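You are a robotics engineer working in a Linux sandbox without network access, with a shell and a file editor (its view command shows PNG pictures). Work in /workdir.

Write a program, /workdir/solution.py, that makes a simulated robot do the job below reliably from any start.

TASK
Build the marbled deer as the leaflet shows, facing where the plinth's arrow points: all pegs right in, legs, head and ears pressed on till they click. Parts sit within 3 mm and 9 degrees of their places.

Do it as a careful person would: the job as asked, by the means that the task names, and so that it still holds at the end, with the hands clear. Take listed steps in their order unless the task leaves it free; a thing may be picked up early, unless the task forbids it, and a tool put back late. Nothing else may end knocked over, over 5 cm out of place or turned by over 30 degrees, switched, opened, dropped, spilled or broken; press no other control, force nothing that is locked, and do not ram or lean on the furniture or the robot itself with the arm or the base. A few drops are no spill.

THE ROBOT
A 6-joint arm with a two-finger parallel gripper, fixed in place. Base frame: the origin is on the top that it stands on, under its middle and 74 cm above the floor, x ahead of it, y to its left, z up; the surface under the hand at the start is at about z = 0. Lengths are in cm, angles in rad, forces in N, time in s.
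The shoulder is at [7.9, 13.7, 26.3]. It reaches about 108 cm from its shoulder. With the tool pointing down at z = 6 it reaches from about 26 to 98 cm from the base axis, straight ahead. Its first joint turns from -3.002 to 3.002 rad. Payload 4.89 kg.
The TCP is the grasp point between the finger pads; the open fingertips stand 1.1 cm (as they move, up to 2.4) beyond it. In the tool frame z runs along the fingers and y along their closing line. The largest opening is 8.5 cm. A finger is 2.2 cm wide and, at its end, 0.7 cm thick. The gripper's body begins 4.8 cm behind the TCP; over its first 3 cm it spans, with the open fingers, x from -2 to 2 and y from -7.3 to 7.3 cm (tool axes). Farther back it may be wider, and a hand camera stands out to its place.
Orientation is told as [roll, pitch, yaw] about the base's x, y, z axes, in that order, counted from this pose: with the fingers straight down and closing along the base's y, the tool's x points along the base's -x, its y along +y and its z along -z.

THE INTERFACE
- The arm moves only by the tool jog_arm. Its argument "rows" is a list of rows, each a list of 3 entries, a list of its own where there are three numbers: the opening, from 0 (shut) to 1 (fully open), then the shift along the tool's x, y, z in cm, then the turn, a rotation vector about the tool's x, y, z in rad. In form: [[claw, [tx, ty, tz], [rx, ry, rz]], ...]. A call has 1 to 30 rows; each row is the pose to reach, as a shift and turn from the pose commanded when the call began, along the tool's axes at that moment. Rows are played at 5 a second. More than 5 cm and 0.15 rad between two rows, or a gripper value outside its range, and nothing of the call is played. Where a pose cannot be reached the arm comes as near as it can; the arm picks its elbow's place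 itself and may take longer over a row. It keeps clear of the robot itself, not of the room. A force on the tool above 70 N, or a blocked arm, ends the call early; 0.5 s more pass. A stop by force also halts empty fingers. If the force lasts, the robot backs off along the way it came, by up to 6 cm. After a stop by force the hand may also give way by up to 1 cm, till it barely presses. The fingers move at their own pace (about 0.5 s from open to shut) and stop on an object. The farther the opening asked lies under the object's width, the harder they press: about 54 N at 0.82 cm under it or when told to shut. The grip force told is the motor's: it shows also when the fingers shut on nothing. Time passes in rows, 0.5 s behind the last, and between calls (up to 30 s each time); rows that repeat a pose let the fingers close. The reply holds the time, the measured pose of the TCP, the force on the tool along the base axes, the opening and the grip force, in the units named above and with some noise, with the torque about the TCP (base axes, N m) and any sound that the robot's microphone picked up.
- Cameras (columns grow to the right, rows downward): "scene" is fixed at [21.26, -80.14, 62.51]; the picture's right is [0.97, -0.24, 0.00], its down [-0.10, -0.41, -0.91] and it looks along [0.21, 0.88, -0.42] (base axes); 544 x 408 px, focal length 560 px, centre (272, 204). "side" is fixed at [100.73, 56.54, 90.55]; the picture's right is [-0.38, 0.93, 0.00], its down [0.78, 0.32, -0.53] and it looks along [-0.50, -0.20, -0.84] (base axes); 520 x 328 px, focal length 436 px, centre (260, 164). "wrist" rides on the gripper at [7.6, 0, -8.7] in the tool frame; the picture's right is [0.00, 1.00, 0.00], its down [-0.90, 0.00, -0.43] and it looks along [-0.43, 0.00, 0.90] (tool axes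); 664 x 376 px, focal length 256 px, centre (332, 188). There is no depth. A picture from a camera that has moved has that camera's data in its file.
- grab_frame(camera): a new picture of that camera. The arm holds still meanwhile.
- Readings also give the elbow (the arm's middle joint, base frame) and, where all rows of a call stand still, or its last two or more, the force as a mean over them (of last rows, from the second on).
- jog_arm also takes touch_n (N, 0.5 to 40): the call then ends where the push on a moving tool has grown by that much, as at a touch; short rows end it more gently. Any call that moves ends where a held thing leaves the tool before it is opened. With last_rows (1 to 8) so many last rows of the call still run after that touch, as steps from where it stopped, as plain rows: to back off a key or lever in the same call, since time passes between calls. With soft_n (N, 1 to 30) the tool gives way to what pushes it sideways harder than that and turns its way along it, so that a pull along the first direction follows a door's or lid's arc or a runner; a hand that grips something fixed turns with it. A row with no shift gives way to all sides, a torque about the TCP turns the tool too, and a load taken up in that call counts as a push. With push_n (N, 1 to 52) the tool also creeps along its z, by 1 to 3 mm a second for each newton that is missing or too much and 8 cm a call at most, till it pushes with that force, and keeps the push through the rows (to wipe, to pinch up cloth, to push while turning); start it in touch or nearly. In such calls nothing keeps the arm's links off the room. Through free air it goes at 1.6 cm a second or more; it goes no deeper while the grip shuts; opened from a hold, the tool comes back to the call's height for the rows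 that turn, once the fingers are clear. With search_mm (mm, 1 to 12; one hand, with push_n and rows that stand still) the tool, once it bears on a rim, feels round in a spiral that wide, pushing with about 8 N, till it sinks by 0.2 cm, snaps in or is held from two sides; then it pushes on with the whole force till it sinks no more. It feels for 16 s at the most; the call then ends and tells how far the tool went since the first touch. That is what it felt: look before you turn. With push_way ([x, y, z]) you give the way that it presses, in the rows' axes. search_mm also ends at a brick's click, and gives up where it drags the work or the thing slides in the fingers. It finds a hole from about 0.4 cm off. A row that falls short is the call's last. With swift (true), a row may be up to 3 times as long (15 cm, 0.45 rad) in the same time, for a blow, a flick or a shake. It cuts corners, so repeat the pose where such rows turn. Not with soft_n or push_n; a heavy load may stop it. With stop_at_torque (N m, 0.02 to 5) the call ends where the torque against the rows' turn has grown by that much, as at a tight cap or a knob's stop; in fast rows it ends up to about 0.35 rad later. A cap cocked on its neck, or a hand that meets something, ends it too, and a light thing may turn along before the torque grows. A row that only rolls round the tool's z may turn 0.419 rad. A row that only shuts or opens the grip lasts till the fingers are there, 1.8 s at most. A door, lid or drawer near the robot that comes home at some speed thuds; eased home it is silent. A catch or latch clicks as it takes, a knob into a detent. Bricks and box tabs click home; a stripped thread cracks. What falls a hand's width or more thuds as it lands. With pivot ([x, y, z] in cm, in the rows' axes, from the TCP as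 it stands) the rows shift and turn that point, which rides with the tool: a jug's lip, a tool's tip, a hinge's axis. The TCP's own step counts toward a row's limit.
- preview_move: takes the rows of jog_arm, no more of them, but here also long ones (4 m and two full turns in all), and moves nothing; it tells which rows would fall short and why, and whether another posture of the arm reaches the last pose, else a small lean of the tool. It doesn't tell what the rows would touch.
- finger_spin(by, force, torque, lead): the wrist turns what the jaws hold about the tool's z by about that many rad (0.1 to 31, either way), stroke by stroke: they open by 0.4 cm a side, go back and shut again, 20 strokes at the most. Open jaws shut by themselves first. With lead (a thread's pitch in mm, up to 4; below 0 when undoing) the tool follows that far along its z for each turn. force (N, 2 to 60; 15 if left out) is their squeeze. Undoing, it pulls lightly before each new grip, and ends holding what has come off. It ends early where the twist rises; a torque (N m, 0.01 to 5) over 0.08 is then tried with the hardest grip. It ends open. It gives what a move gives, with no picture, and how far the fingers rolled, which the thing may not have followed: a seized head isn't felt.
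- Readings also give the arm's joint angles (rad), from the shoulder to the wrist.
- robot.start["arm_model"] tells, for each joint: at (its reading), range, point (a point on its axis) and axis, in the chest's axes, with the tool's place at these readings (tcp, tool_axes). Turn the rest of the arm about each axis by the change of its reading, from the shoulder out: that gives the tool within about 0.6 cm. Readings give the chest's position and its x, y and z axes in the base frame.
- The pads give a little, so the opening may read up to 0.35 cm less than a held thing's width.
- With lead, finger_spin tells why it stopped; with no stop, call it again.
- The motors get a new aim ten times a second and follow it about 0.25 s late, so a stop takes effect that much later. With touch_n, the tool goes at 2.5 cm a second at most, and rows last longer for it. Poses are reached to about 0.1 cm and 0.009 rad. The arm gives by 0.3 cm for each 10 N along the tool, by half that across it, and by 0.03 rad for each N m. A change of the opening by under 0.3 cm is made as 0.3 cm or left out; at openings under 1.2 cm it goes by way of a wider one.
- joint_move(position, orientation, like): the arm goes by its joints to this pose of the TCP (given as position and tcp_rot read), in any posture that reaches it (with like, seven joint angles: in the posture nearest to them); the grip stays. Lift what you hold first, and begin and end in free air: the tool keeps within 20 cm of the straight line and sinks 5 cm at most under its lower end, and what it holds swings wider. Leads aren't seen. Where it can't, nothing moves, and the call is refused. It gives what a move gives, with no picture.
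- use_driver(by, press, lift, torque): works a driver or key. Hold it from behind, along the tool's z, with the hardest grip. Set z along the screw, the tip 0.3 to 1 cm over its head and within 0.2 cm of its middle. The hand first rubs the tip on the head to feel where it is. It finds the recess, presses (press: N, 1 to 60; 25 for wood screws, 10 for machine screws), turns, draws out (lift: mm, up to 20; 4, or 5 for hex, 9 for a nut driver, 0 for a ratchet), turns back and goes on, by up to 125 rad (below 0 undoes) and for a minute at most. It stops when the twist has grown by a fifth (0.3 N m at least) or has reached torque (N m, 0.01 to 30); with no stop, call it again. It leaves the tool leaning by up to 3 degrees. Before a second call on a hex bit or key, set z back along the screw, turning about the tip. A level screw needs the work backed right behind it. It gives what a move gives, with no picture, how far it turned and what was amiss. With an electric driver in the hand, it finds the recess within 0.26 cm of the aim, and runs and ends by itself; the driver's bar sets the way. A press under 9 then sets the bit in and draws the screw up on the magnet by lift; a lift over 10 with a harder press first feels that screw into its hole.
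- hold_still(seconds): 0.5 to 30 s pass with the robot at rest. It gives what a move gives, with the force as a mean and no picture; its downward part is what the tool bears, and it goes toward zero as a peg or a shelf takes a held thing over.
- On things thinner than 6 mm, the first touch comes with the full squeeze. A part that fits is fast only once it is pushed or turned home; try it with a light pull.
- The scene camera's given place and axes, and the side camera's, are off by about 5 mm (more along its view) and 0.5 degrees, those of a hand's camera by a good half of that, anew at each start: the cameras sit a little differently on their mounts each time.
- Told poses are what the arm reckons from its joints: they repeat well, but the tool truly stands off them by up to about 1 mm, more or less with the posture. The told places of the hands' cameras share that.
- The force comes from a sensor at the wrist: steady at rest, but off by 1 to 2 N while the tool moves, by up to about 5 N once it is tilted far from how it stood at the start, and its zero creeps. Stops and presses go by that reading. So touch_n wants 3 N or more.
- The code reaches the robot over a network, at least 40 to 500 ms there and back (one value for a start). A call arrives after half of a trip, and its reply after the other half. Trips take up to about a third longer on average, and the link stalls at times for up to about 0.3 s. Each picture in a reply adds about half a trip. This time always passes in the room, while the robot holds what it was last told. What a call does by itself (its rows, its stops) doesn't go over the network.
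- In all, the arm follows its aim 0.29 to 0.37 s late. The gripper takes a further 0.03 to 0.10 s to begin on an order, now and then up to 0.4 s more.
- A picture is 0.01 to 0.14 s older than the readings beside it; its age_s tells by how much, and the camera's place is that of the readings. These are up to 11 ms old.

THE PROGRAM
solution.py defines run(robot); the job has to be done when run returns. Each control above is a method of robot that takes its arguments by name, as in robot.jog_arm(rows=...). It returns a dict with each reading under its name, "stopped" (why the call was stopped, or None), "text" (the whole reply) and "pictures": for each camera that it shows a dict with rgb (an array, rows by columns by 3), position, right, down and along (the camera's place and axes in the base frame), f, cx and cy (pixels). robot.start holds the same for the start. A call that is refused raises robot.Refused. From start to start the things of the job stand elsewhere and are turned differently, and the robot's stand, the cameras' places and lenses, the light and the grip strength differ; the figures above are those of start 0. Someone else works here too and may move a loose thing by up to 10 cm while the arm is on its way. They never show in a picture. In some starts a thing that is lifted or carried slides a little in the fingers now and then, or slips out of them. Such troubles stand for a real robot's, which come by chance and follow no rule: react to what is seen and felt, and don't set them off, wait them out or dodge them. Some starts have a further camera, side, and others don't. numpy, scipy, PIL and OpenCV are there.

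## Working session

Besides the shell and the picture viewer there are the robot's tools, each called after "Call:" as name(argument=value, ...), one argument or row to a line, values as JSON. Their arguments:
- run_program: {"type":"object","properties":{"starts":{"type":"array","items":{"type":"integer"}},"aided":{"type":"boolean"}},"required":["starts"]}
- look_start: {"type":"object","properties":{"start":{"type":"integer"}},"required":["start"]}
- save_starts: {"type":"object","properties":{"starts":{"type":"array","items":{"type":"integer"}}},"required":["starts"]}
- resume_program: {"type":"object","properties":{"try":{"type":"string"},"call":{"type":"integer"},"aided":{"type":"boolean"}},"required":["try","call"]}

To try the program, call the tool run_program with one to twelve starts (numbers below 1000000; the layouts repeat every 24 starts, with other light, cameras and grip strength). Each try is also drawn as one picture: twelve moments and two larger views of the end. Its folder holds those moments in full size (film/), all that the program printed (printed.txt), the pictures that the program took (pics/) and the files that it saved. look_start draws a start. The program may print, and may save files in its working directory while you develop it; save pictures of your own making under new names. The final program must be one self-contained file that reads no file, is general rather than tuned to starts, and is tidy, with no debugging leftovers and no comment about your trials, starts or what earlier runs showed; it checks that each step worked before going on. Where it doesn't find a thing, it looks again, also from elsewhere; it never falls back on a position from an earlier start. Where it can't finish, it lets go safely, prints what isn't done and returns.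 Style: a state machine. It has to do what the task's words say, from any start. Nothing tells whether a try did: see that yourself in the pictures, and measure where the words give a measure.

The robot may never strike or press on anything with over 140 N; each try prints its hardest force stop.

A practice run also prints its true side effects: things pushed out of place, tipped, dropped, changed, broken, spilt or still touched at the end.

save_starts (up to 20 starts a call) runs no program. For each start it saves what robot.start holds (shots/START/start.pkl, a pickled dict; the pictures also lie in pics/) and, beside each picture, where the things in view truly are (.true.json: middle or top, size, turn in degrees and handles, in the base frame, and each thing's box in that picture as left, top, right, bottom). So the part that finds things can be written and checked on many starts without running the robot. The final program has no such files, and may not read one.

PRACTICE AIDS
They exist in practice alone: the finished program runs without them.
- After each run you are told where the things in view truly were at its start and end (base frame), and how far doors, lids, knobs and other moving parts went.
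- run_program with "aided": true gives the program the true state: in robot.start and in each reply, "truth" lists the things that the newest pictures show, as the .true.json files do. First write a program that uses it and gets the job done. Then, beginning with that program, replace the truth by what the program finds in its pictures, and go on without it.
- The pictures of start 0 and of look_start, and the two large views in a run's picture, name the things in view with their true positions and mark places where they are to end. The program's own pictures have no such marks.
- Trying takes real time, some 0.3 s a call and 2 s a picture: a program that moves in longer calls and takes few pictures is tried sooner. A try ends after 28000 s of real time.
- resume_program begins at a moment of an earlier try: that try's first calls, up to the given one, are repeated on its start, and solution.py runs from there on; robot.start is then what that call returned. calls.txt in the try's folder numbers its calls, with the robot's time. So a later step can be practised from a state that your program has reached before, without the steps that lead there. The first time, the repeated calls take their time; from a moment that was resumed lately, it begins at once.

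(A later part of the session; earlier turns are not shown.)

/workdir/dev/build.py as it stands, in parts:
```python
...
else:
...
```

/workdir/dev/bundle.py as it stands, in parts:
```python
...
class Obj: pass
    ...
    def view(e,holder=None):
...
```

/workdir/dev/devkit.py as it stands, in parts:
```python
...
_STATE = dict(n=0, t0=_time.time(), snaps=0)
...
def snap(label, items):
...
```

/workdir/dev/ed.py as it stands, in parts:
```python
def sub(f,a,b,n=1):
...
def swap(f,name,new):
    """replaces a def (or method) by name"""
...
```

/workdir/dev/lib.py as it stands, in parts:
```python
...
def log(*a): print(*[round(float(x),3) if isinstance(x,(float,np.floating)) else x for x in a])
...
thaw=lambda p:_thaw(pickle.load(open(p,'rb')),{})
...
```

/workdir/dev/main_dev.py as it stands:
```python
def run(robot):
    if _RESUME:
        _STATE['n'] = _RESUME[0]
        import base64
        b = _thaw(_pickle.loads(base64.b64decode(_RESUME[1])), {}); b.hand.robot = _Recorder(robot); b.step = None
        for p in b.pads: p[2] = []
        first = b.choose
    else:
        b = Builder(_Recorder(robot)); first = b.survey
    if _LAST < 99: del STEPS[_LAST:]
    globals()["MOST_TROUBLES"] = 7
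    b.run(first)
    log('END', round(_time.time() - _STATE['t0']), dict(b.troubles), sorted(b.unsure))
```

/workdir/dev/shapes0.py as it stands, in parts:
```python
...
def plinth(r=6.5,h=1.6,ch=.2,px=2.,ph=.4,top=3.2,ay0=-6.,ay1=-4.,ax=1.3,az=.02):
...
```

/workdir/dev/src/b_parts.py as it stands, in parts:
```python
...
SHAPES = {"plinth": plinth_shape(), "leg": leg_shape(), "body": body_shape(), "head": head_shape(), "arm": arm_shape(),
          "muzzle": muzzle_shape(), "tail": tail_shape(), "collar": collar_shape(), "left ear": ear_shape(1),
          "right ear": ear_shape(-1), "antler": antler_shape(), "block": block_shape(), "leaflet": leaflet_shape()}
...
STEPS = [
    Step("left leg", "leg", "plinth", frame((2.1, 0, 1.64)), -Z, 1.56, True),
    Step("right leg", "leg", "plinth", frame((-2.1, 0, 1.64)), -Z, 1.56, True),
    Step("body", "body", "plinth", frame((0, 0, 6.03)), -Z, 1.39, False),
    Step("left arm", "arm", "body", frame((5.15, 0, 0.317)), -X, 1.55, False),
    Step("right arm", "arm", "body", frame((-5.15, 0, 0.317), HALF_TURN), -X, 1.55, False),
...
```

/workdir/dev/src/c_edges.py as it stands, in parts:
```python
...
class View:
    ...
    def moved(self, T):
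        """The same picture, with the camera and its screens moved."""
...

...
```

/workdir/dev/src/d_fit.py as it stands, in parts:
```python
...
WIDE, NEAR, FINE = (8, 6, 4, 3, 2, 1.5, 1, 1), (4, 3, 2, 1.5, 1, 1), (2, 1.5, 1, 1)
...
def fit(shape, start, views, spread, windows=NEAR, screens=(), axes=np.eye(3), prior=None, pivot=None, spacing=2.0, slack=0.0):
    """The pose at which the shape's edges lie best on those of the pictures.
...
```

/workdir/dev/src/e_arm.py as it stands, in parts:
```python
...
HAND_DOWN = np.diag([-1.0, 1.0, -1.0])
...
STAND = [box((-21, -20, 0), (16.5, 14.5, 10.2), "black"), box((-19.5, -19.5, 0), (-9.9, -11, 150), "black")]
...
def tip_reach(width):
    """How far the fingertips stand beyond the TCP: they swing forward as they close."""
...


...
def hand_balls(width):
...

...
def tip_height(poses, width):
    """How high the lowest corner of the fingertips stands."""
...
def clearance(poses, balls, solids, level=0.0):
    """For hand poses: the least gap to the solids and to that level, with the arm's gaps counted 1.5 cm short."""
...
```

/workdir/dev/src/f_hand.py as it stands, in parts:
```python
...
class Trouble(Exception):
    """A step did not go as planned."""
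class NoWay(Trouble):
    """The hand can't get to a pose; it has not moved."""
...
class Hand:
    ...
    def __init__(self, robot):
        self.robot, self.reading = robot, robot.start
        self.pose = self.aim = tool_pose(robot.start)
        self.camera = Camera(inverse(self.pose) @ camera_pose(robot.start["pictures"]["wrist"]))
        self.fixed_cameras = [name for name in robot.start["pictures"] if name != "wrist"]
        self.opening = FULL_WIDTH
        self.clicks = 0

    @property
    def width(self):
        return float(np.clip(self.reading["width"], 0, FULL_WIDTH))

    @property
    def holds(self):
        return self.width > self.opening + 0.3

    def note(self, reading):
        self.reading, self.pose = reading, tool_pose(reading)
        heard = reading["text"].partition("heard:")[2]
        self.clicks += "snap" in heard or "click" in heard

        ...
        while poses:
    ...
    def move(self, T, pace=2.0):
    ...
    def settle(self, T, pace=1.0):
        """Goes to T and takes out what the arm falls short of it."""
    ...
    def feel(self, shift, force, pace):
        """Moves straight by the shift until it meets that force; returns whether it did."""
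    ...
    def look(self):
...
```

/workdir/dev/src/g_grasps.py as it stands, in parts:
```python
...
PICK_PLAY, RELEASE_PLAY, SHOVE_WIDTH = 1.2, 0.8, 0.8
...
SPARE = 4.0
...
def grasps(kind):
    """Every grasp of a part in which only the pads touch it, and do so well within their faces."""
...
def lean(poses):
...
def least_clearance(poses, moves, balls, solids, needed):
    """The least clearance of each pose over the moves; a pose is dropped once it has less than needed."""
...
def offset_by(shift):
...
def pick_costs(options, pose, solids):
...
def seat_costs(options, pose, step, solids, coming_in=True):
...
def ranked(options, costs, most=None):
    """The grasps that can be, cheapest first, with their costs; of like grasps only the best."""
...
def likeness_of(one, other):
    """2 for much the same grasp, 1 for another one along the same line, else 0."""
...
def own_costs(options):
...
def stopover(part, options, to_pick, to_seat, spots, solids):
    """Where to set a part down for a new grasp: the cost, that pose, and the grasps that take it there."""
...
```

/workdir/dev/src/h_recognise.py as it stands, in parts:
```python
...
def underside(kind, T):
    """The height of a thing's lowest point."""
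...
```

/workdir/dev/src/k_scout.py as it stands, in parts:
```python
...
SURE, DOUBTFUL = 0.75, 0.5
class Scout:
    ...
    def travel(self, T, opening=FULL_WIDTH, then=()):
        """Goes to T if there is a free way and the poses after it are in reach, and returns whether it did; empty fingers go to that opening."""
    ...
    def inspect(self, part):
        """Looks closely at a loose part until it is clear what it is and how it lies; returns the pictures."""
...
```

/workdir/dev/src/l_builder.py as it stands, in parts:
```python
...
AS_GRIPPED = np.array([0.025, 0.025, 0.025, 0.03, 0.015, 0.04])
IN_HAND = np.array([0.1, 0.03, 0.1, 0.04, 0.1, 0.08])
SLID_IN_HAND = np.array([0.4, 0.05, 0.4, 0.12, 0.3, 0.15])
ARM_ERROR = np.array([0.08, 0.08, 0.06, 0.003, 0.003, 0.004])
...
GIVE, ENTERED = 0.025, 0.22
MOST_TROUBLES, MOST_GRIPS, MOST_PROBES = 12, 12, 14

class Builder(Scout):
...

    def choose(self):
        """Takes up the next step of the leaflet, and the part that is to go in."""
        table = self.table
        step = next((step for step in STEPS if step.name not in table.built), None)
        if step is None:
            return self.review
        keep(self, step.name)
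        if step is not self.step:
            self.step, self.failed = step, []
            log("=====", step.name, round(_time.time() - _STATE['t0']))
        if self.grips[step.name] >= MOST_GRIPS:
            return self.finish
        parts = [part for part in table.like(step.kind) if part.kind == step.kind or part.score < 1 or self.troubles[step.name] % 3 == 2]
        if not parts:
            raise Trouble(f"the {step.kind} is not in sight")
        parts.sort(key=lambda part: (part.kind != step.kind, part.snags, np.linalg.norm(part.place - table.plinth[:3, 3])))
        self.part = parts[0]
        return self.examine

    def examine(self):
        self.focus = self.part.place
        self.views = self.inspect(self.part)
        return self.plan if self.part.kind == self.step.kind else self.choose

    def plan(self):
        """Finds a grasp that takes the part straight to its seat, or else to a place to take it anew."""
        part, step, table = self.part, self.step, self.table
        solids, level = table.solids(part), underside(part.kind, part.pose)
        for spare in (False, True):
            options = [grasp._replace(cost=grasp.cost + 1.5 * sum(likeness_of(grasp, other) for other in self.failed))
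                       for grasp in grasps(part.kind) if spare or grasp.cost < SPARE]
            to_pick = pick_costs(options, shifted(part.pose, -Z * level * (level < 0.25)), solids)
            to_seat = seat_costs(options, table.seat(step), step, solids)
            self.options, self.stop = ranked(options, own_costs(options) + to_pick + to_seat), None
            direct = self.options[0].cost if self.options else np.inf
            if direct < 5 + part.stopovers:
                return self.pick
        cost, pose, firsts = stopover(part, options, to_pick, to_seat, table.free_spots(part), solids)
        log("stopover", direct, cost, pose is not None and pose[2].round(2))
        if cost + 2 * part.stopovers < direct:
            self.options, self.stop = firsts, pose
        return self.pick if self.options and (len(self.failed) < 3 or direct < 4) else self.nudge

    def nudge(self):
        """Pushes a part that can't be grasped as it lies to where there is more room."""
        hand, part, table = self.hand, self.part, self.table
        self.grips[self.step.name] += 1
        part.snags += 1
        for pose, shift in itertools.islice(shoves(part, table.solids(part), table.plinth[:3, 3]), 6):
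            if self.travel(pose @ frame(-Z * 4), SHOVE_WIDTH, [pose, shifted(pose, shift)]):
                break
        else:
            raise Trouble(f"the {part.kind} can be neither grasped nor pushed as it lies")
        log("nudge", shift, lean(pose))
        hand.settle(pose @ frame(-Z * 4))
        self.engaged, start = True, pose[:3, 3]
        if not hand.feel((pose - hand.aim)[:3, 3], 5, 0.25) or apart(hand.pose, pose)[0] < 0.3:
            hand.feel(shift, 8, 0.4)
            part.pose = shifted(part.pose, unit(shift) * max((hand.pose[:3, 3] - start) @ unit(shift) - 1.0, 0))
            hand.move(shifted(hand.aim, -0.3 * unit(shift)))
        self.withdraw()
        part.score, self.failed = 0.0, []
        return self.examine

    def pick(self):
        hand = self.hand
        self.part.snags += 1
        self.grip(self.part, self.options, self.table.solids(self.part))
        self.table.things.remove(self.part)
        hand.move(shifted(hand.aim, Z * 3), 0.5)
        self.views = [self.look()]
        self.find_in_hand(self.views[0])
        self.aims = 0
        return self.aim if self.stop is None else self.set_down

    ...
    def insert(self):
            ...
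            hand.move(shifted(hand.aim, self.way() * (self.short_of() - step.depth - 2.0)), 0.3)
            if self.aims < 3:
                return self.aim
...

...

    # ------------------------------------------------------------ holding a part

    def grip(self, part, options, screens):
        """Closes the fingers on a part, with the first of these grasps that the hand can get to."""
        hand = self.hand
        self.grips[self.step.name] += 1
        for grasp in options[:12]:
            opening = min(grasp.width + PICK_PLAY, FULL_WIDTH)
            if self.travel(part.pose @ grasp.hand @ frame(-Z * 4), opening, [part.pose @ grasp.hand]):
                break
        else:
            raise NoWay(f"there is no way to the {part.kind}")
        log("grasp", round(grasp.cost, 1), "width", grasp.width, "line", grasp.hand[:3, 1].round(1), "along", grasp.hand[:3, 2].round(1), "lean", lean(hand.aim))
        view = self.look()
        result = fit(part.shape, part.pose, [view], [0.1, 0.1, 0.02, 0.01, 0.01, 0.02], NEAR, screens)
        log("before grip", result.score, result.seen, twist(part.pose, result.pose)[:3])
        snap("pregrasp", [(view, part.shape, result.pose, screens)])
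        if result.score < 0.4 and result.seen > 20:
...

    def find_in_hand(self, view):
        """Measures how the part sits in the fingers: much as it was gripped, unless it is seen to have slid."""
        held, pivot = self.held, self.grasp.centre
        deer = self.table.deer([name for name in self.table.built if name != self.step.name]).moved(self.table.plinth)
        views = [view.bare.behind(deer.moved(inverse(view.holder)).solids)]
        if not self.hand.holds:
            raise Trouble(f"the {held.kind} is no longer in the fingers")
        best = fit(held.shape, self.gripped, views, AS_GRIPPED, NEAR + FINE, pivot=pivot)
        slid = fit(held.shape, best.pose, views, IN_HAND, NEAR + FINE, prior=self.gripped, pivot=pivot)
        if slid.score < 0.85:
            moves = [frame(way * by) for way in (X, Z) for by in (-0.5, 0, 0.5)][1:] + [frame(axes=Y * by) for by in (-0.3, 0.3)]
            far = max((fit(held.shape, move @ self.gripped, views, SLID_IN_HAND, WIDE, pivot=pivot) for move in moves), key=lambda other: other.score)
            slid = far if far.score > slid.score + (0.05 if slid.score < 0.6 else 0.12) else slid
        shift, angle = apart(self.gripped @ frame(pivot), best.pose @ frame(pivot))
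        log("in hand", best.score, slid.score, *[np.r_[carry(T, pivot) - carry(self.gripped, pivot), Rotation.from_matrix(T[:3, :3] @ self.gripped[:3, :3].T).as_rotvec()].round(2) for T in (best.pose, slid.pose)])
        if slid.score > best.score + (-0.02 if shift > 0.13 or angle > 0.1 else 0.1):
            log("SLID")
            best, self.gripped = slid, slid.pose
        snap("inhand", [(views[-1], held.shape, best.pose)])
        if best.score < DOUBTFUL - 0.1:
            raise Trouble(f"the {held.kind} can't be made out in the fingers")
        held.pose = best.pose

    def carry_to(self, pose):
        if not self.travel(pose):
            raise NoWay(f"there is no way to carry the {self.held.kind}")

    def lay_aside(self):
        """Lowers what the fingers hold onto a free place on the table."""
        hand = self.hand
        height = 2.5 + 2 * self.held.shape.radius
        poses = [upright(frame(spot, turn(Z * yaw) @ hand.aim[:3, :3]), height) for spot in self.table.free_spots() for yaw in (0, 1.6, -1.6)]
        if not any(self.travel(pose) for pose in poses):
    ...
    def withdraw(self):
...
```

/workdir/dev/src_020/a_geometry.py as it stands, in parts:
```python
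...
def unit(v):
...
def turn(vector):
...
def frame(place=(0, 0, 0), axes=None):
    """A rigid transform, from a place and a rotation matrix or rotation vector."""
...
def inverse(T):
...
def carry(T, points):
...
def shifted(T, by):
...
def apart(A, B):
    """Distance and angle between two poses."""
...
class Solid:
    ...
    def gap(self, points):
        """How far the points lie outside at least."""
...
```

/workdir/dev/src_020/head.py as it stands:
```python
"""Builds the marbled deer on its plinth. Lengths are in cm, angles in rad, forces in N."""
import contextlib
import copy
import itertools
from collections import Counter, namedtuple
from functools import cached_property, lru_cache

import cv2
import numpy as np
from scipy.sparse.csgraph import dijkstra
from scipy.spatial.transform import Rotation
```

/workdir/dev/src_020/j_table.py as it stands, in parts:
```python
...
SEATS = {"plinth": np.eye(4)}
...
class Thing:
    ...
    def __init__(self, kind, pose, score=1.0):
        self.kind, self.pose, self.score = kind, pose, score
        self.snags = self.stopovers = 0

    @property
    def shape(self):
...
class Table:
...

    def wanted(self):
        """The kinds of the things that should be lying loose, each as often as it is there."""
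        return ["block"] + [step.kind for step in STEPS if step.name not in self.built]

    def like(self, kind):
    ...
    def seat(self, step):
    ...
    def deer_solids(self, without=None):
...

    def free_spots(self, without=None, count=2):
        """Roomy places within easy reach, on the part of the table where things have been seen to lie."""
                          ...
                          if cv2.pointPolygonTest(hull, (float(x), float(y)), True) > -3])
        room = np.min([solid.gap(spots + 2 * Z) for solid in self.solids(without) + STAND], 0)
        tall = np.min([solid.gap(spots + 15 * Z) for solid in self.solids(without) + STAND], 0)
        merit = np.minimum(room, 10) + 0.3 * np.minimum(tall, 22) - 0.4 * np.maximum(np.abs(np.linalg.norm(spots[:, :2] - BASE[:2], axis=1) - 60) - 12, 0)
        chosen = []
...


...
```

```bash
cd /workdir/dev; cat > /tmp/e3.py <<'E'
from ed import *
swap('l','find_in_hand','''
    def find_in_hand(self, view):
        """Measures how the part sits in the fingers: much as it was gripped, unless it is seen to have slid."""
        held, pivot = self.held, self.grasp.centre
        deer = self.table.deer([name for name in self.table.built if name != self.step.name]).moved(self.table.plinth)
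        views, place = [view.bare.behind(deer.moved(inverse(view.holder)).solids)], carry(self.gripped, pivot)
        if not self.hand.holds:
            raise Trouble(f"the {held.kind} is no longer in the fingers")

        def slide(result):
            return apart(self.gripped @ frame(pivot), result.pose @ frame(pivot))

        def evidence(result):
            return (result.score - 0.45) * result.seen / max(best.seen, 1) - np.dot(slide(result), [0.08, 0.15])

        best = fit(held.shape, self.gripped, views, AS_GRIPPED, NEAR + FINE, pivot=pivot)
        slid = fit(held.shape, best.pose, views, IN_HAND, NEAR + FINE, prior=self.gripped, pivot=pivot)
        if slid.score < 0.85 or self.aims:
            starts = [frame(place + (x, 0, z), Y * angle) @ frame(-place) @ self.gripped
                      for x, z, angle in itertools.product((-0.4, 0, 0.4), (-0.4, 0, 0.4), (-0.4, -0.2, 0, 0.2, 0.4))]
            far = max((fit(held.shape, start, views, SLID_IN_HAND, (5,) + NEAR, pivot=pivot) for start in starts), key=evidence)
            slid = far if evidence(far) > evidence(slid) + (0.03 if self.aims else 0.1) else slid
        shift, angle = slide(best)
        log("in hand", best.score, slid.score, evidence(slid) - evidence(best), *[np.r_[carry(T, pivot) - carry(self.gripped, pivot), Rotation.from_matrix(T[:3, :3] @ self.gripped[:3, :3].T).as_rotvec()].round(2) for T in (best.pose, slid.pose)])
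        if evidence(slid) > evidence(best) + (-0.03 if shift > 0.13 or angle > 0.1 else 0.03 if self.aims else 0.09):
            log("SLID")
            best, self.gripped = slid, slid.pose
        snap("inhand", [(views[-1], held.shape, best.pose)])
        if best.score < DOUBTFUL - 0.1:
            raise Trouble(f"the {held.kind} can't be made out in the fingers")
        held.pose = best.pose
''')
sub('l','SLID_IN_HAND = np.array([0.4, 0.05, 0.4, 0.12, 0.3, 0.15])','SLID_IN_HAND = np.array([0.25, 0.04, 0.25, 0.08, 0.15, 0.08])')
sub('l','''        self.views = [self.look()]
        self.find_in_hand(self.views[0])
        self.aims = 0
''','''        self.views, self.aims = [self.look()], 0
        self.find_in_hand(self.views[0])
''')
sub('l','if self.aims < 3:','if self.aims < 2:')
sub('l','MOST_TROUBLES, MOST_GRIPS, MOST_PROBES = 12, 12, 14','MOST_TROUBLES, MOST_GRIPS, MOST_EARLY_GRIPS, MOST_PROBES = 14, 18, 5, 14')
swap('l','choose','''
    def choose(self):
        """Takes up the next step of the leaflet and its part; but first any part that would be hemmed in by its turn."""
        table = self.table
        due = table.due()
        if not due:
            return self.review
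        keep(self, due[0].name)
        for step in reversed(due[1:] if len(due) == len(STEPS) else []):
            for part in table.things:
                if part.kind == step.kind and self.needs_moving(part, step):
                    log("hemmed", step.name)
                    self.step, self.part = step, part
                    return self.examine
        step = due[0]
        if step is not self.step:
            self.step, self.failed = step, []
            log("=====", step.name, round(_time.time() - _STATE['t0']))
        if self.grips[step.name] >= MOST_GRIPS:
            return self.finish
        parts = [part for part in table.like(step.kind) if part.kind == step.kind or part.score < 1 or self.troubles[step.name] % 3 == 2]
        if not parts:
            raise Trouble(f"the {step.kind} is not in sight")
        parts.sort(key=lambda part: (part.kind != step.kind, part.snags, np.linalg.norm(part.place - table.plinth[:3, 3])))
        self.part = parts[0]
        return self.examine
''')
swap('l','examine','''
    def examine(self):
        self.focus = self.part.place
        self.views = self.inspect(self.part)
        if self.part.kind != self.step.kind:
            return self.choose
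        return self.plan if self.step is self.table.due()[0] else self.forestall

    def forestall(self):
        """Plans to move a part, ahead of its turn, out of where it would be hemmed in."""
        part, step, table = self.part, self.step, self.table
        if not self.needs_moving(part, step):
            return self.choose
        options, solids = self.grasps_to_try(True), table.solids(part) + table.growth(step)
        to_seat = seat_costs(options, table.plinth @ SEATS[step.name], step, solids)
        _, self.stop, self.options = stopover(part, options, pick_costs(options, part.lying, table.solids(part)), to_seat, table.free_spots(part), solids)
        return self.pick if self.options else self.nudge
''')
swap('l','plan','''
    def plan(self):
        """Finds a grasp that takes the part straight to its seat, or else to a place to take it anew."""
        part, step, table = self.part, self.step, self.table
        solids = table.solids(part)
        for spare in (False, True):
            options = self.grasps_to_try(spare)
            to_pick, to_seat = pick_costs(options, part.lying, solids), seat_costs(options, table.seat(step), step, solids)
            self.options, self.stop = ranked(options, own_costs(options) + to_pick + to_seat), None
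            direct = self.options[0].cost if self.options else np.inf
            if direct < 5 + part.stopovers:
                return self.pick
        cost, pose, firsts = stopover(part, options, to_pick, to_seat, table.free_spots(part), solids)
        log("stopover", direct, cost, pose is not None and pose[2].round(2))
        if cost + 2 * part.stopovers < direct:
            self.options, self.stop = firsts, pose
        return self.pick if self.options and part.snags < 3 else self.nudge
''')
swap('l','nudge','''
    def nudge(self):
        """Pushes a part that can't be grasped as it lies to where there is more room."""
        hand, part, table = self.hand, self.part, self.table
        self.grips[self.step.name] += 1
        solids = table.solids(part)
        for pose, shift in itertools.islice(shoves(part, solids, solids + table.growth(self.step), table.plinth[:3, 3]), 6):
            if self.travel(pose @ frame(-Z * 4), SHOVE_WIDTH, [pose, shifted(pose, shift)]):
                break
        else:
            part.snags += 1
            if self.options:
                return self.pick
            raise Trouble(f"the {part.kind} can be neither grasped nor pushed as it lies")
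        log("nudge", shift, lean(pose))
        hand.settle(pose @ frame(-Z * 4))
        self.engaged, start = True, pose[:3, 3]
        if not hand.feel((pose - hand.aim)[:3, 3], 5, 0.25) or apart(hand.pose, pose)[0] < 0.3:
            hand.feel(shift, 8, 0.4)
            part.pose = shifted(part.pose, unit(shift) * max((hand.pose[:3, 3] - start) @ unit(shift) - 1.0, 0))
            hand.move(shifted(hand.aim, -0.3 * unit(shift)))
        self.withdraw()
        part.score, part.snags = 0.0, 0
        return self.examine
''')
sub('l','''    # ------------------------------------------------------------ holding a part
''','''    # ------------------------------------------------------------ holding a part

    def needs_moving(self, part, step):
        """Whether a part would be hard to pick up at its step, and harder than it is now."""
        table, options = self.table, grasps(part.kind)
        if part.at_ease or self.grips[step.name] + self.troubles[step.name] >= MOST_EARLY_GRIPS:
            return False
        then = (own_costs(options) + pick_costs(options, part.lying, table.foreseen(step, part))).min()
        part.at_ease = then < SPARE or then < (own_costs(options) + pick_costs(options, part.lying, table.solids(part))).min() + 1.5
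        log("at ease", part.kind, then, part.at_ease)
        return not part.at_ease

    def grasps_to_try(self, spare):
        """The part's grasps, with or without the spare ones; those like one that has failed cost more."""
        return [grasp._replace(cost=grasp.cost + 1.5 * sum(likeness_of(grasp, other) for other in self.failed))
                for grasp in grasps(self.part.kind) if spare or grasp.cost < SPARE]
''')
sub('l','''        else:
            raise NoWay(f"there is no way to the {part.kind}")''','''        else:
            self.failed += options[:12:4]
            raise NoWay(f"there is no way to the {part.kind}")''')
sub('j','''        self.snags = self.stopovers = 0
''','''        self.snags, self.stopovers, self.at_ease = 0, 0, False
''')
sub('j','''    @property
    def solids(self):
        return self.shape.moved(self.pose).solids
''','''    @property
    def lying(self):
        """Its pose, put right on the table if it is about there."""
        level = underside(self.kind, self.pose)
        return shifted(self.pose, -Z * level * (level < 0.25))

    @property
    def solids(self):
        return self.shape.moved(self.pose).solids
''')
sub('j','''    def wanted(self):
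        """The kinds of the things that should be lying loose, each as often as it is there."""
        return ["block"] + [step.kind for step in STEPS if step.name not in self.built]
''','''    def due(self):
        return [step for step in STEPS if step.name not in self.built]

    def wanted(self):
        """The kinds of the things that should be lying loose, each as often as it is there."""
        return ["block"] + [step.kind for step in self.due()]
''')
sub('j','''    def free_spots(self, without=None, count=2):''','''    def growth(self, step=None):
        """The solids that the deer gains before that step, or in all."""
        steps = itertools.takewhile(lambda other: other is not step, self.due())
        return [solid for other in steps for solid in SHAPES[other.kind].moved(self.plinth @ SEATS[other.name]).solids]

    def foreseen(self, step, without):
        """What will stand round a part when that step has come."""
        kinds = {"block", "leaflet"} | {other.kind for other in itertools.dropwhile(lambda other: other is not step, STEPS)}
        things = [thing for thing in self.things + [self.leaflet] if thing.kind in kinds and thing is not without]
        return self.walls + self.deer_solids() + self.growth(step) + [solid for thing in things for solid in thing.solids]

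    def free_spots(self, without=None, count=2):''')
sub('j','''        room = np.min([solid.gap(spots + 2 * Z) for solid in self.solids(without) + STAND], 0)
        tall = np.min([solid.gap(spots + 15 * Z) for solid in self.solids(without) + STAND], 0)
''','''        solids = self.solids(without) + self.growth() + STAND
        room, tall = (np.min([solid.gap(spots + height * Z) for solid in solids], 0) for height in (2, 15))
''')
swap('g','shoves','''
def roominess(place, width, solids):
    """The share of a choice of ways in which the hand, opened to that width, can come at a place."""
    turns = [turn(Z * yaw) @ turn(0.5 * tilt) @ HAND_DOWN for yaw in np.arange(8) * np.pi / 4 for tilt in (0 * X, X, -X, Y, -Y)]
    hands = np.array([frame(place - R[:, 2] * tip_reach(width), R) for R in turns])
    return np.mean(clearance(hands, hand_balls(width), solids, -5) > 0.2)


def shoves(part, solids, later, home):
    """Ways to push a part to where it has more room among the later solids, best first: the hand's pose behind it, and the shift."""
    points = carry(part.pose, np.concatenate([solid.points[::1 + len(solid.points) // 60] for solid in part.shape.solids]))
    level, bulk = max(underside(part.kind, part.pose), 0), part.solids[0].middle
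    near = [solid for solid in solids + STAND if solid.gap(bulk) < 30 and solid.points[:, 2].max() > level + 0.5]

    def room(where):
        return min([solid.gap(where).min() for solid in near], default=np.inf)

    plans, least = [], min(room(points), 0.1) - 0.12
    for way in turn(np.radians(np.arange(0, 360, 10))[:, None] * Z) @ X:
        free = list(itertools.takewhile(lambda length: room(points + way * length) > least, range(1, 14)))
        for length in free[2::2]:
            end = bulk + way * length
            worth = 0.5 * min(room(points + way * length), 3) + 5 * roominess(end * [1, 1, 0] + Z, min(1.6 * part.shape.radius, 8), later)
            plans.append((0.08 * length + 0.02 * np.linalg.norm(end - home) - worth, way, length))
    for _, way, length in sorted(plans, key=lambda plan: plan[0]):
        across, hands, costs = np.cross(Z, way), [], []
        behind = bulk + way * (((points - bulk) @ way).min() - 2.1)
        for x, pitch, roll in itertools.product((way, -way, across, -across), np.linspace(-0.6, 0.6, 5), np.linspace(-0.6, 0.6, 7)):
            R = turn(way * roll) @ turn(across * pitch) @ np.c_[x, np.cross(x, Z), -Z]
            T = frame(behind - R[:, 2] * tip_reach(SHOVE_WIDTH), R)
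            for aside in np.linspace(-1, 1, 5):
                hands.append(shifted(T, across * aside + Z * (level + 0.15 - tip_height(T, SHOVE_WIDTH))))
                costs.append(abs(pitch) + 2 * abs(roll) + abs(aside) + 0.5 * abs(x @ across))
        hands, shift, balls = np.array(hands), way * (length + 1.0), hand_balls(SHOVE_WIDTH)
        gaps = least_clearance(hands, map(backed_off, (0, 2, 4)), balls, solids + part.solids, 0.1)
        gaps = np.minimum(gaps, least_clearance(hands, [offset_by(shift * share) for share in (1, 0.75, 0.5, 0.25)], balls, solids, 0.1))
        if gaps.max() >= 0.1:
            yield hands[np.argmin(np.where(gaps >= 0.1, costs, np.inf))], shift
''')
sub('l','''        part.score, part.snags = 0.0, 0
''','''        part.score, part.snags = 0.0, 0
''')
E
PYTHONPATH=/workdir/dev python3 /tmp/e3.py; cat > /tmp/t2.py <<'E'
exec(open('/workdir/dev/lib.py').read())
def keep(*a): pass
for run in sys.argv[1:]:
    f=sorted(glob.glob(f'/workdir/runs/{run}/k*left_leg.pkl'))[0]; b=thaw(f); t=time.time()
    for th in b.table.things: th.at_ease=False
    print(run); b.step=None
    s=b.choose(); print(b.step.name, round(time.time()-t,1))
    if b.step.name!='left leg':
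        s=b.forestall(); print(s.__name__, b.stop is not None and b.stop[:3,3], b.options[0].cost if b.options else None,round(time.time()-t,1))
E
OMP_NUM_THREADS=1 python3 /tmp/t2.py 020_start48 020_start50 020_start57 021_start77 | cut -c1-100 | tr '\n' ';' | sed 's/at ease //g; s/;0/\n0/g'
```

```text
020_start48;muzzle 0.274 True;antler 0.0 True;antler 0.0 True;right ear inf False;hemmed right ear;right ear 7.0;right ear inf False;pick [52.058 54.795  0.653] 6.206481302202386 15.9
020_start50;muzzle 0.001 True;antler 0.0 True;antler 0.0 True;right ear inf False;hemmed right ear;right ear 3.0;right ear inf False;nudge False None 11.9
020_start57;muzzle 0.164 True;antler 0.003 True;antler 0.0 True;right ear 7.816 False;hemmed right ear;right ear 2.8;right ear 7.816 False;pick [40.35  63.249  0.758] 5.032496212714991 13.9
021_start77;muzzle 0.001 True;antler 0.0 True;antler 0.0 True;right ear 2.97 True;left ear inf False;hemmed left ear;left ear 4.2;left ear inf False;nudge False None 13.8;
```

```bash
cd /workdir/dev; cat > /tmp/e4.py <<'E'
from ed import *
swap('l','choose','''
    def choose(self):
        """Takes up the next step of the leaflet and its part; but first any part that would be hemmed in by its turn."""
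        table = self.table
        due = table.due()
        if not due:
            return self.review
        keep(self, due[0].name)
        ahead = itertools.product(reversed(due[1:]), table.things) if len(due) == len(STEPS) else ()
        step, hemmed = next(((step, part) for step, part in ahead if part.kind == step.kind and self.needs_moving(part, step)), (due[0], None))
        if step is not self.step:
            self.step, self.failed = step, []
            log("=====", step.name, "EARLY" if hemmed else "", round(_time.time() - _STATE['t0']))
        if self.grips[step.name] >= MOST_GRIPS:
            return self.finish
        parts = [part for part in table.like(step.kind) if part.kind == step.kind or part.score < 1 or self.troubles[step.name] % 3 == 2]
        if not parts:
            raise Trouble(f"the {step.kind} is not in sight")
        self.part = hemmed or min(parts, key=lambda part: (part.kind != step.kind, part.snags, np.linalg.norm(part.place - table.plinth[:3, 3])))
        return self.examine
''')
sub('l','''            part.snags += 1
            if self.options:
                return self.pick
''','''            part.snags, part.at_ease = part.snags + 1, True
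            if self.options or self.step is not table.due()[0]:
                return self.pick if self.options else self.choose
''')
sub('l','''        log("at ease", part.kind, then, part.at_ease)
''','''        log("at ease", part.kind, then, part.at_ease) if then > 2 else None
''')
E
PYTHONPATH=/workdir/dev python3 /tmp/e4.py; cd ..; python3 dev/build.py dev
cat > dev/brief.py <<'E'
"""brief.py RUNGLOB : one compact account per run"""
import sys,glob,re
for d in sorted(glob.glob(f'/workdir/runs/{sys.argv[1]}*')):
    out=[]; probes=0
    def flush():
        global probes
        if probes: out.append(f'probes×{probes}'); probes=0
    for l in open(d+'/log.txt'):
        m=re.match(r'\[(\d+)\] (.*)',l)
        if not m: continue
        n,t=m.groups()
        if t.startswith('probe'): probes+=1
        elif t.startswith('====='): flush(); out.append('| '+''.join(w[0] if i==0 and w in('left','right') else w for i,w in enumerate(t.split()[1:-1]))+'@'+n)
        elif t.startswith('TROUBLE'): flush(); out.append(f'[{n} {t[8:110]}]')
        elif t.startswith('nudge'): out.append(f'nudge@{n}')
        elif t.startswith('stopover'): out.append('stop?')
        elif t.startswith('SLID'): out.append('slid')
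        elif t.startswith('gone'): out.append(t)
        elif t.startswith('END'): flush(); out.append('| '+t)
        elif t.startswith('   !') and 'snap' not in t and 'click' not in t: out.append(f'<{n} {t[4:90].strip()}>')
    print(d.split('/')[-1],' '.join(out))
E
python3 dev/brief.py 021
```

```text
2575 lines
021_start73 | lleg@73 | rleg@113 slid | body@149 | larm@183 | rarm@218 | tail@251 slid | collar@294 | head@334 | lear@389 stop? <406 stopped in row 4: the held thing left the tool; the commanded pose is now the me []> [406 pick the part slipped out of the fingers] stop? [429 pick the fingers did not close on the left ear as they should] stop? [454 pick the fingers did not close on the left ear as they should] stop? nudge@472 stop? <490 stopped in row 7: the held thing left the tool; the commanded pose is now the me []> [491 pick the fingers did not close on the left ear as they should] gone block stop? [520 pick the fingers did not close on the left ear as they should] stop? [546 pick the fingers did not close on the left ear as they should] gone antler stop? nudge@568 stop? slid <589 stopped in row 14: the held thing left the tool; the commanded pose is now the m ['he> [589 aim the part slipped out of the fingers] | END 1257 {'left ear': 7} []
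021_start76 | lleg@72 | rleg@107 stop? slid | body@167 | larm@201 | rarm@235 | tail@268 | collar@304 | head@339 | lear@391 stop? slid slid | rear@453 | lantler@490 slid | rantler@522 | muzzle@553 | END 1127 {} []
021_start77 | lleg@71 | rleg@110 stop? stop? slid | body@198 [200 examine the body is no longer where it was] probes×8 | larm@333 | rarm@366 | tail@401 slid | collar@446 <456 ["out of reach, approached as far as the arm can: row 5 (row 5: the arm would meet t> [456 pick the fingers met something on their way round the collar] <468 ["out of reach, approached as far as the arm can: row 20 (row 20: the arm would meet> [468 examine a move was cut short: out of reach] <469 ["out of reach, approached as far as the arm can: row 23 (row 23: the arm would meet> [469 recover a move was cut short: out of reach] <477 ["out of reach, approached as far as the arm can: row 20 (row 20: the arm would meet> [477 examine a move was cut short: out of reach] <478 ["out of reach, approached as far as the arm can: row 23 (row 23: the arm would meet> [478 recover a move was cut short: out of reach] <486 ["out of reach, approached as far as the arm can: row 20 (row 20: the arm would meet> [486 examine a move was cut short: out of reach] <487 ["out of reach, approached as far as the arm can: row 23 (row 23: the arm would meet> [487 recover a move was cut short: out of reach] | END 926 {'body': 1, 'collar': 7} []
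021_start78 | lleg@73 [75 examine the leg is no longer where it was] | rleg@121 stop? slid | body@188 | larm@222 | rarm@253 slid | tail@286 | collar@324 | head@362 <384 ["out of reach, approached as far as the arm can: row 17 (row 17: the arm would meet> [384 pick the fingers met something on their way round the head] probes×2 | lear@466 | rear@503 stop? | lantler@541 | rantler@573 probes×42 [1088 insert the right antler does not go in] slid probes×2 | muzzle@1164 <1180 stopped in row 7: the held thing left the tool; the commanded pose is now the me ['he> [1180 aim the part slipped out of the fingers] stop? | END 2714 {'left leg': 1, 'head': 1, 'right antler': 1, 'muzzle': 1} []
```

Call:
run_program(
  starts=[96,97,101,102],
)

```text
start 96: the program ran to its end; ended at 1627 s after 937 calls; force stops 1, the hardest at 70 N; side effects: none; picture: runs/024_start96/film.png
truly, at the start (base frame, cm): deer plinth middle [49.2, 27.9, 1.6], turned 41.0 degrees; deer body middle [34.5, 24.5, 4.6], turned 49.0 degrees; bell collar middle [15.6, 25.5, 0.6], turned -113.0 degrees; deer antler middle [65.0, 50.0, 4.3], turned 29.0 degrees; deer arm middle [61.7, 62.4, 2.7], turned 164.0 degrees; deer antler middle [69.0, 52.2, 4.3], turned -151.0 degrees; deer arm middle [64.5, 70.8, 2.7], turned 123.0 degrees; deer muzzle middle [60.5, 22.3, 1.3], turned -64.0 degrees; deer tail middle [34.0, 39.6, 1.0], turned 163.0 degrees; deer leg middle [41.9, 16.8, 1.6], turned -49.0 degrees; deer leg middle [33.0, 3.1, 1.6], turned -33.0 degrees; deer head middle [26.3, 16.5, 3.4], turned -89.0 degrees; deer ear middle [58.6, 42.4, 1.0], turned 153.0 degrees; deer ear middle [52.3, 72.7, 0.5], turned 86.0 degrees
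truly, at the end (base frame, cm): deer plinth middle [49.2, 27.9, 1.6], turned 41.0 degrees; deer body middle [49.3, 27.8, 10.6], turned 41.0 degrees; bell collar middle [49.5, 27.5, 13.2], turned 41.0 degrees; deer antler middle [65.0, 50.0, 4.3], turned 29.0 degrees; deer arm middle [52.6, 30.7, 8.9], turned 40.0 degrees; deer antler middle [69.0, 52.2, 4.3], turned -151.0 degrees; deer arm middle [45.8, 25.0, 8.9], turned -141.0 degrees; deer muzzle middle [60.5, 22.3, 1.3], turned -64.0 degrees; deer tail middle [47.1, 30.2, 8.1], turned 42.0 degrees; deer leg middle [51.2, 28.9, 4.5], turned 43.0 degrees; deer leg middle [48.0, 26.1, 4.5], turned 42.0 degrees; deer head middle [26.3, 16.5, 3.4], turned -89.0 degrees; deer ear middle [51.9, 54.7, 0.5], turned 95.0 degrees; deer ear middle [52.3, 72.7, 0.5], turned 86.0 degrees; leaflet middle [28.0, 55.5, 13.3], turned 47.0 degrees
body: the body does not go in
right arm: there is no way to carry the arm
head: there is no way to a place to look from
head: there is no way to a place to look from
head: there is no way to a place to look from
head: there is no way to a place to look from
head: there is no way to a place to look from
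head: there is no way to a place to look from
head: there is no way to a place to look from
Not done: head, left ear, right ear, left antler, right antler, muzzle

start 97: the program ran to its end; ended at 318 s after 245 calls; force stops 0; side effects: none; picture: runs/024_start97/film.png
truly, at the start (base frame, cm): deer plinth middle [22.4, 62.4, 1.6], turned 90.0 degrees; deer body middle [19.4, 49.3, 4.6], turned 74.0 degrees; bell collar middle [28.0, 28.4, 0.6], turned -9.0 degrees; deer antler middle [15.9, 82.3, 4.3], turned 91.0 degrees; deer arm middle [41.5, 74.5, 2.7], turned -78.0 degrees; deer antler middle [15.8, 86.8, 4.3], turned -89.0 degrees; deer arm middle [33.0, 85.3, 2.7], turned -46.0 degrees; deer muzzle middle [40.7, 65.5, 1.3], turned -9.0 degrees; deer tail middle [8.7, 51.1, 1.0], turned -121.0 degrees; deer leg middle [34.6, 54.7, 1.6], turned -30.0 degrees; deer leg middle [34.2, 44.4, 1.6], turned -94.0 degrees; deer head middle [16.7, 29.3, 3.4], turned -168.0 degrees; deer ear middle [11.8, 67.3, 0.5], turned -86.0 degrees; deer ear middle [-4.8, 95.1, 0.5], turned 20.0 degrees; leaflet middle [-8.6, 60.5, 13.3], turned 82.0 degrees; parts block middle [19.1, 84.6, 1.2], turned 91.0 degrees
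truly, at the end (base frame, cm): deer plinth middle [22.4, 62.4, 1.6], turned 90.0 degrees; deer body middle [19.4, 49.3, 4.6], turned 74.0 degrees; bell collar middle [28.0, 28.4, 0.6], turned -9.0 degrees; deer antler middle [15.9, 82.3, 4.3], turned 91.0 degrees; deer arm middle [41.5, 74.5, 2.7], turned -78.0 degrees; deer antler middle [15.8, 86.8, 4.3], turned -89.0 degrees; deer arm middle [33.0, 85.3, 2.7], turned -46.0 degrees; deer muzzle middle [40.7, 65.5, 1.3], turned -9.0 degrees; deer tail middle [8.7, 51.1, 1.0], turned -121.0 degrees; deer leg middle [34.6, 54.7, 1.6], turned -30.0 degrees; deer leg middle [34.2, 44.4, 1.6], turned -94.0 degrees; deer head middle [16.7, 29.3, 3.4], turned -168.0 degrees; deer ear middle [11.8, 67.3, 0.5], turned -86.0 degrees; deer ear middle [-4.8, 95.1, 0.5], turned 20.0 degrees
survey: there is no way to a place to look from
survey: there is no way to a place to look from
survey: there is no way to a place to look from
survey: there is no way to a place to look from
survey: there is no way to a place to look from
survey: there is no way to a place to look from
survey: there is no way to a place to look from
Not done: left leg, right leg, body, left arm, right arm, tail, collar, head, left ear, right ear, left antler, right antler, muzzle

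start 101: the program ran to its end; ended at 2978 s after 1597 calls; force stops 0; side effects: none; picture: runs/024_start101/film.png
truly, at the start (base frame, cm): deer plinth middle [38.2, -49.1, 1.6], turned -40.0 degrees; deer body middle [26.9, -33.8, 4.6], turned -176.0 degrees; bell collar middle [0.8, -38.9, 0.6], turned -131.0 degrees; deer antler middle [59.9, -60.2, 4.3], turned -48.0 degrees; deer arm middle [48.9, -37.4, 2.7], turned -56.0 degrees; deer antler middle [63.0, -63.6, 4.3], turned 132.0 degrees; deer arm middle [31.1, -64.6, 2.7], turned -95.0 degrees; deer muzzle middle [35.9, -26.6, 1.3], turned -178.0 degrees; deer tail middle [55.1, -77.2, 1.0], turned 156.0 degrees; deer leg middle [20.1, -51.9, 1.6], turned 92.0 degrees; deer leg middle [11.6, -41.3, 1.6], turned 118.0 degrees; deer head middle [19.3, -21.2, 3.4], turned 115.0 degrees; deer ear middle [54.9, -43.3, 0.5], turned -39.0 degrees; deer ear middle [70.3, -66.7, 0.5], turned 170.0 degrees; leaflet middle [60.8, -25.9, 13.3], turned -53.0 degrees
truly, at the end (base frame, cm): deer plinth middle [38.2, -49.1, 1.6], turned -40.0 degrees; deer body middle [38.2, -49.2, 10.6], turned -40.0 degrees; bell collar middle [37.9, -49.5, 13.2], turned -40.0 degrees; deer antler middle [56.3, -57.0, 4.3], turned -37.0 degrees; deer arm middle [41.6, -52.0, 8.9], turned -40.0 degrees; deer antler middle [39.8, -50.4, 22.6], turned -39.0 degrees; deer arm middle [34.7, -46.3, 8.9], turned 141.0 degrees; deer muzzle middle [35.9, -26.6, 1.3], turned -178.0 degrees; deer tail middle [40.3, -46.6, 8.1], turned -40.0 degrees; deer leg middle [39.5, -50.8, 4.5], turned -40.0 degrees; deer leg middle [36.3, -48.1, 4.5], turned -39.0 degrees; deer head middle [38.2, -49.1, 16.9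], turned -40.0 degrees; deer ear middle [34.9, -46.5, 21.2], turned -37.0 degrees; deer ear middle [41.5, -51.9, 21.1], turned -40.0 degrees
left ear: the left ear can't be made out where it was
right leg: the leg is no longer where it was
head: there is no way to carry the head
right ear: there is no way to carry the right ear
right ear: there is no way to carry the right ear
right antler: the antler can't be made out where it was
right antler: the antler is not in sight
right antler: the antler is not in sight
right antler: the antler is not in sight
right antler: the antler is not in sight
right antler: the antler is not in sight
right antler: the antler is not in sight
right antler: there is no way up
Not done: right antler, muzzle

start 102: the program ran to its end; ended at 345 s after 246 calls; force stops 0; side effects: none; picture: runs/024_start102/film.png
truly, at the start (base frame, cm): deer plinth middle [43.0, 33.5, 1.6], turned 43.0 degrees; deer body middle [25.5, 29.1, 4.6], turned -66.0 degrees; bell collar middle [33.4, -0.4, 0.6], turned 3.0 degrees; deer antler middle [56.1, 52.7, 4.3], turned 28.0 degrees; deer arm middle [52.3, 72.8, 2.7], turned -86.0 degrees; deer antler middle [60.1, 54.8, 4.3], turned -152.0 degrees; deer arm middle [63.1, 34.4, 2.7], turned 95.0 degrees; deer muzzle middle [56.8, 20.2, 1.3], turned -114.0 degrees; deer tail middle [29.9, 39.7, 1.0], turned -131.0 degrees; deer leg middle [39.0, 14.9, 1.6], turned -22.0 degrees; deer leg middle [34.0, 23.5, 1.6], turned -43.0 degrees; deer head middle [17.1, 21.0, 3.4], turned 146.0 degrees; deer ear middle [41.1, 45.8, 0.5], turned 156.0 degrees; deer ear middle [45.4, 65.0, 0.5], turned 15.0 degrees
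truly, at the end (base frame, cm): deer plinth middle [43.0, 33.5, 1.6], turned 43.0 degrees; deer body middle [25.5, 29.1, 4.6], turned -66.0 degrees; bell collar middle [33.4, -0.4, 0.6], turned 3.0 degrees; deer antler middle [56.1, 52.7, 4.3], turned 28.0 degrees; deer arm middle [52.3, 72.8, 2.7], turned -86.0 degrees; deer antler middle [60.1, 54.8, 4.3], turned -152.0 degrees; deer arm middle [63.1, 34.4, 2.7], turned 95.0 degrees; deer muzzle middle [56.8, 20.2, 1.3], turned -114.0 degrees; deer tail middle [29.9, 39.7, 1.0], turned -131.0 degrees; deer leg middle [39.0, 14.9, 1.6], turned -22.0 degrees; deer leg middle [34.0, 23.5, 1.6], turned -43.0 degrees; deer head middle [17.1, 21.0, 3.4], turned 146.0 degrees; deer ear middle [41.1, 45.8, 0.5], turned 156.0 degrees; deer ear middle [45.4, 65.0, 0.5], turned 15.0 degrees
survey: there is no way to a place to look from
survey: there is no way to a place to look from
survey: there is no way to a place to look from
survey: there is no way to a place to look from
survey: there is no way to a place to look from
survey: there is no way to a place to look from
survey: there is no way to a place to look from
Not done: left leg, right leg, body, left arm, right arm, tail, collar, head, left ear, right ear, left antler, right antler, muzzle
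```

```bash
cd /workdir; python3 dev/brief.py 024 | cut -c1-700; for s in 96 97 101 102; do grep -h preview runs/024_start$s/log.txt | cut -d' ' -f2- | sed 's/row [0-9]*/row/' | cut -c1-110| sort | uniq -c | sort -rn | head -4; echo; done; sed -n 1,14p runs/024_start102/log.txt | cut -c1-150
```

```text
024_start101 | learEARLY@91 nudge@100 [112 examine the left ear can't be made out where it was] gone block gone antler gone antler | lleg@221 | rleg@261 [264 examine the leg is no longer where it was] stop? slid | body@352 slid | larm@391 | rarm@430 | tail@467 slid | collar@518 | head@562 [594 aim there is no way to carry the head] | lear@674 stop? | rear@745 stop? [764 set_down there is no way to carry the right ear] stop? slid [808 set_down there is no way to carry the right ear] stop? | lantler@897 probes×7 | rantler@998 [1005 examine the antler can't be made out where it was] gone block [1108 choose the antler is not in sight] gone block [1200 choose the antler is not in sight] gone bloc
024_start102 [36 survey there is no way to a place to look from] [71 survey there is no way to a place to look from] [106 survey there is no way to a place to look from] [141 survey there is no way to a place to look from] [176 survey there is no way to a place to look from] [211 survey there is no way to a place to look from] [246 survey there is no way to a place to look from] | END 259 {'survey': 7} []
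024_start96 | rearEARLY@86 slid slid | lleg@118 probes×3 | rleg@185 slid | body@231 probes×17 [469 insert the body does not go in] gone antler | larm@551 | rarm@590 slid [607 aim there is no way to carry the arm] slid | tail@665 slid | collar@706 <723 stopped in row 7: the force on the tool passed its limit at 70 N (the readings a ['st> <724 ['stops so far: 1, the hardest at 70 N']> <725 ['stops so far: 1, the hardest at 70 N']> <728 ['stops so far: 1, the hardest at 70 N']> <729 ['stops so far: 1, the hardest at 70 N']> <730 ['stops so far: 1, the hardest at 70 N']> <732 ['stops so far: 1, the hardest at 70 N']> <734 ['stops so far: 1, the hardest at 70 N']> <735 ['stops so far: 1, the hard
024_start97 [35 survey there is no way to a place to look from] [70 survey there is no way to a place to look from] [105 survey there is no way to a place to look from] [140 survey there is no way to a place to look from] [175 survey there is no way to a place to look from] [210 survey there is no way to a place to look from] [245 survey there is no way to a place to look from] | END 239 {'survey': 7} []
      6    preview (row: the arm would meet the robot's body; short by 0.3 cm and 4.712 rad; another postu
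      5    preview (row: the arm would meet the robot's body; short by 0.2 cm and 5.236 rad; another postu
      3    preview (row: the arm would meet the robot's body; short by 1.8 cm and 5.637 rad; another postu
      3    preview (row: the arm would meet the robot's body; short by 1.8 cm and 5.62 rad; another postur

      7    preview (row: joint 6 at its end (1 is at the shoulder); short by 0.5 cm and 2.269 rad; another
      7    preview (row: joint 6 at its end (1 is at the shoulder); short by 0.4 cm and 2.217 rad; another
      6    preview (row: joint 6 at its end (1 is at the shoulder); short by 0.5 cm and 2.112 rad; another
      6    preview (row: joint 6 at its end (1 is at the shoulder); short by 0.4 cm and 2.251 rad; another

      3    preview (row: joint 6 at its end (1 is at the shoulder); short by 0.3 cm and 2.897 rad; another
      3    preview (row: joint 6 at its end (1 is at the shoulder); short by 0.2 cm and 2.793 rad; another
      3    preview (row: joint 6 at its end (1 is at the shoulder); short by 0.1 cm and 2.74 rad; another 
      2    preview (row: joint 6 at its end (1 is at the shoulder); short by 0.2 cm and 2.775 rad; another

      7    preview (row: joint 6 at its end (1 is at the shoulder); short by 0.4 cm and 2.321 rad; another
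      7    preview (row: joint 6 at its end (1 is at the shoulder); short by 0.4 cm and 2.269 rad; another
      7    preview (row: joint 6 at its end (1 is at the shoulder); short by 0.3 cm and 1.99 rad; another 
      6    preview (row: joint 6 at its end (1 is at the shoulder); short by 0.4 cm and 2.391 rad; another

[5] pads 0.835 [ 0.004  0.072 -0.323 -0.     0.004  0.002]
[17] disc [43.  32.   1.2] 2.106
[28] plinth 0.527 [43.09  33.355 -0.089] leaflet 0.835 2.591
[29]    preview (row 23: joint 6 at its end (1 is at the shoulder); short by 0.4 cm and 2.321 rad; another
[29] no way True
[30]    preview (row 23: joint 6 at its end (1 is at the shoulder); short by 0.3 cm and 2.234 rad; another
[30] no way True
[31]    preview (row 21: joint 6 at its end (1 is at the shoulder); short by 0.4 cm and 2.443 rad; another
[31] no way True
[32]    preview (row 20: joint 6 at its end (1 is at the shoulder); short by 0.2 cm and 1.763 rad; another
[32] no way True
[33]    preview (row 23: joint 6 at its end (1 is at the shoulder); short by 0.4 cm and 2.269 rad; another
[33] no way True
[34]    preview (row 21: joint 6 at its end (1 is at the shoulder); short by 0.4 cm and 2.391 rad; another
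```

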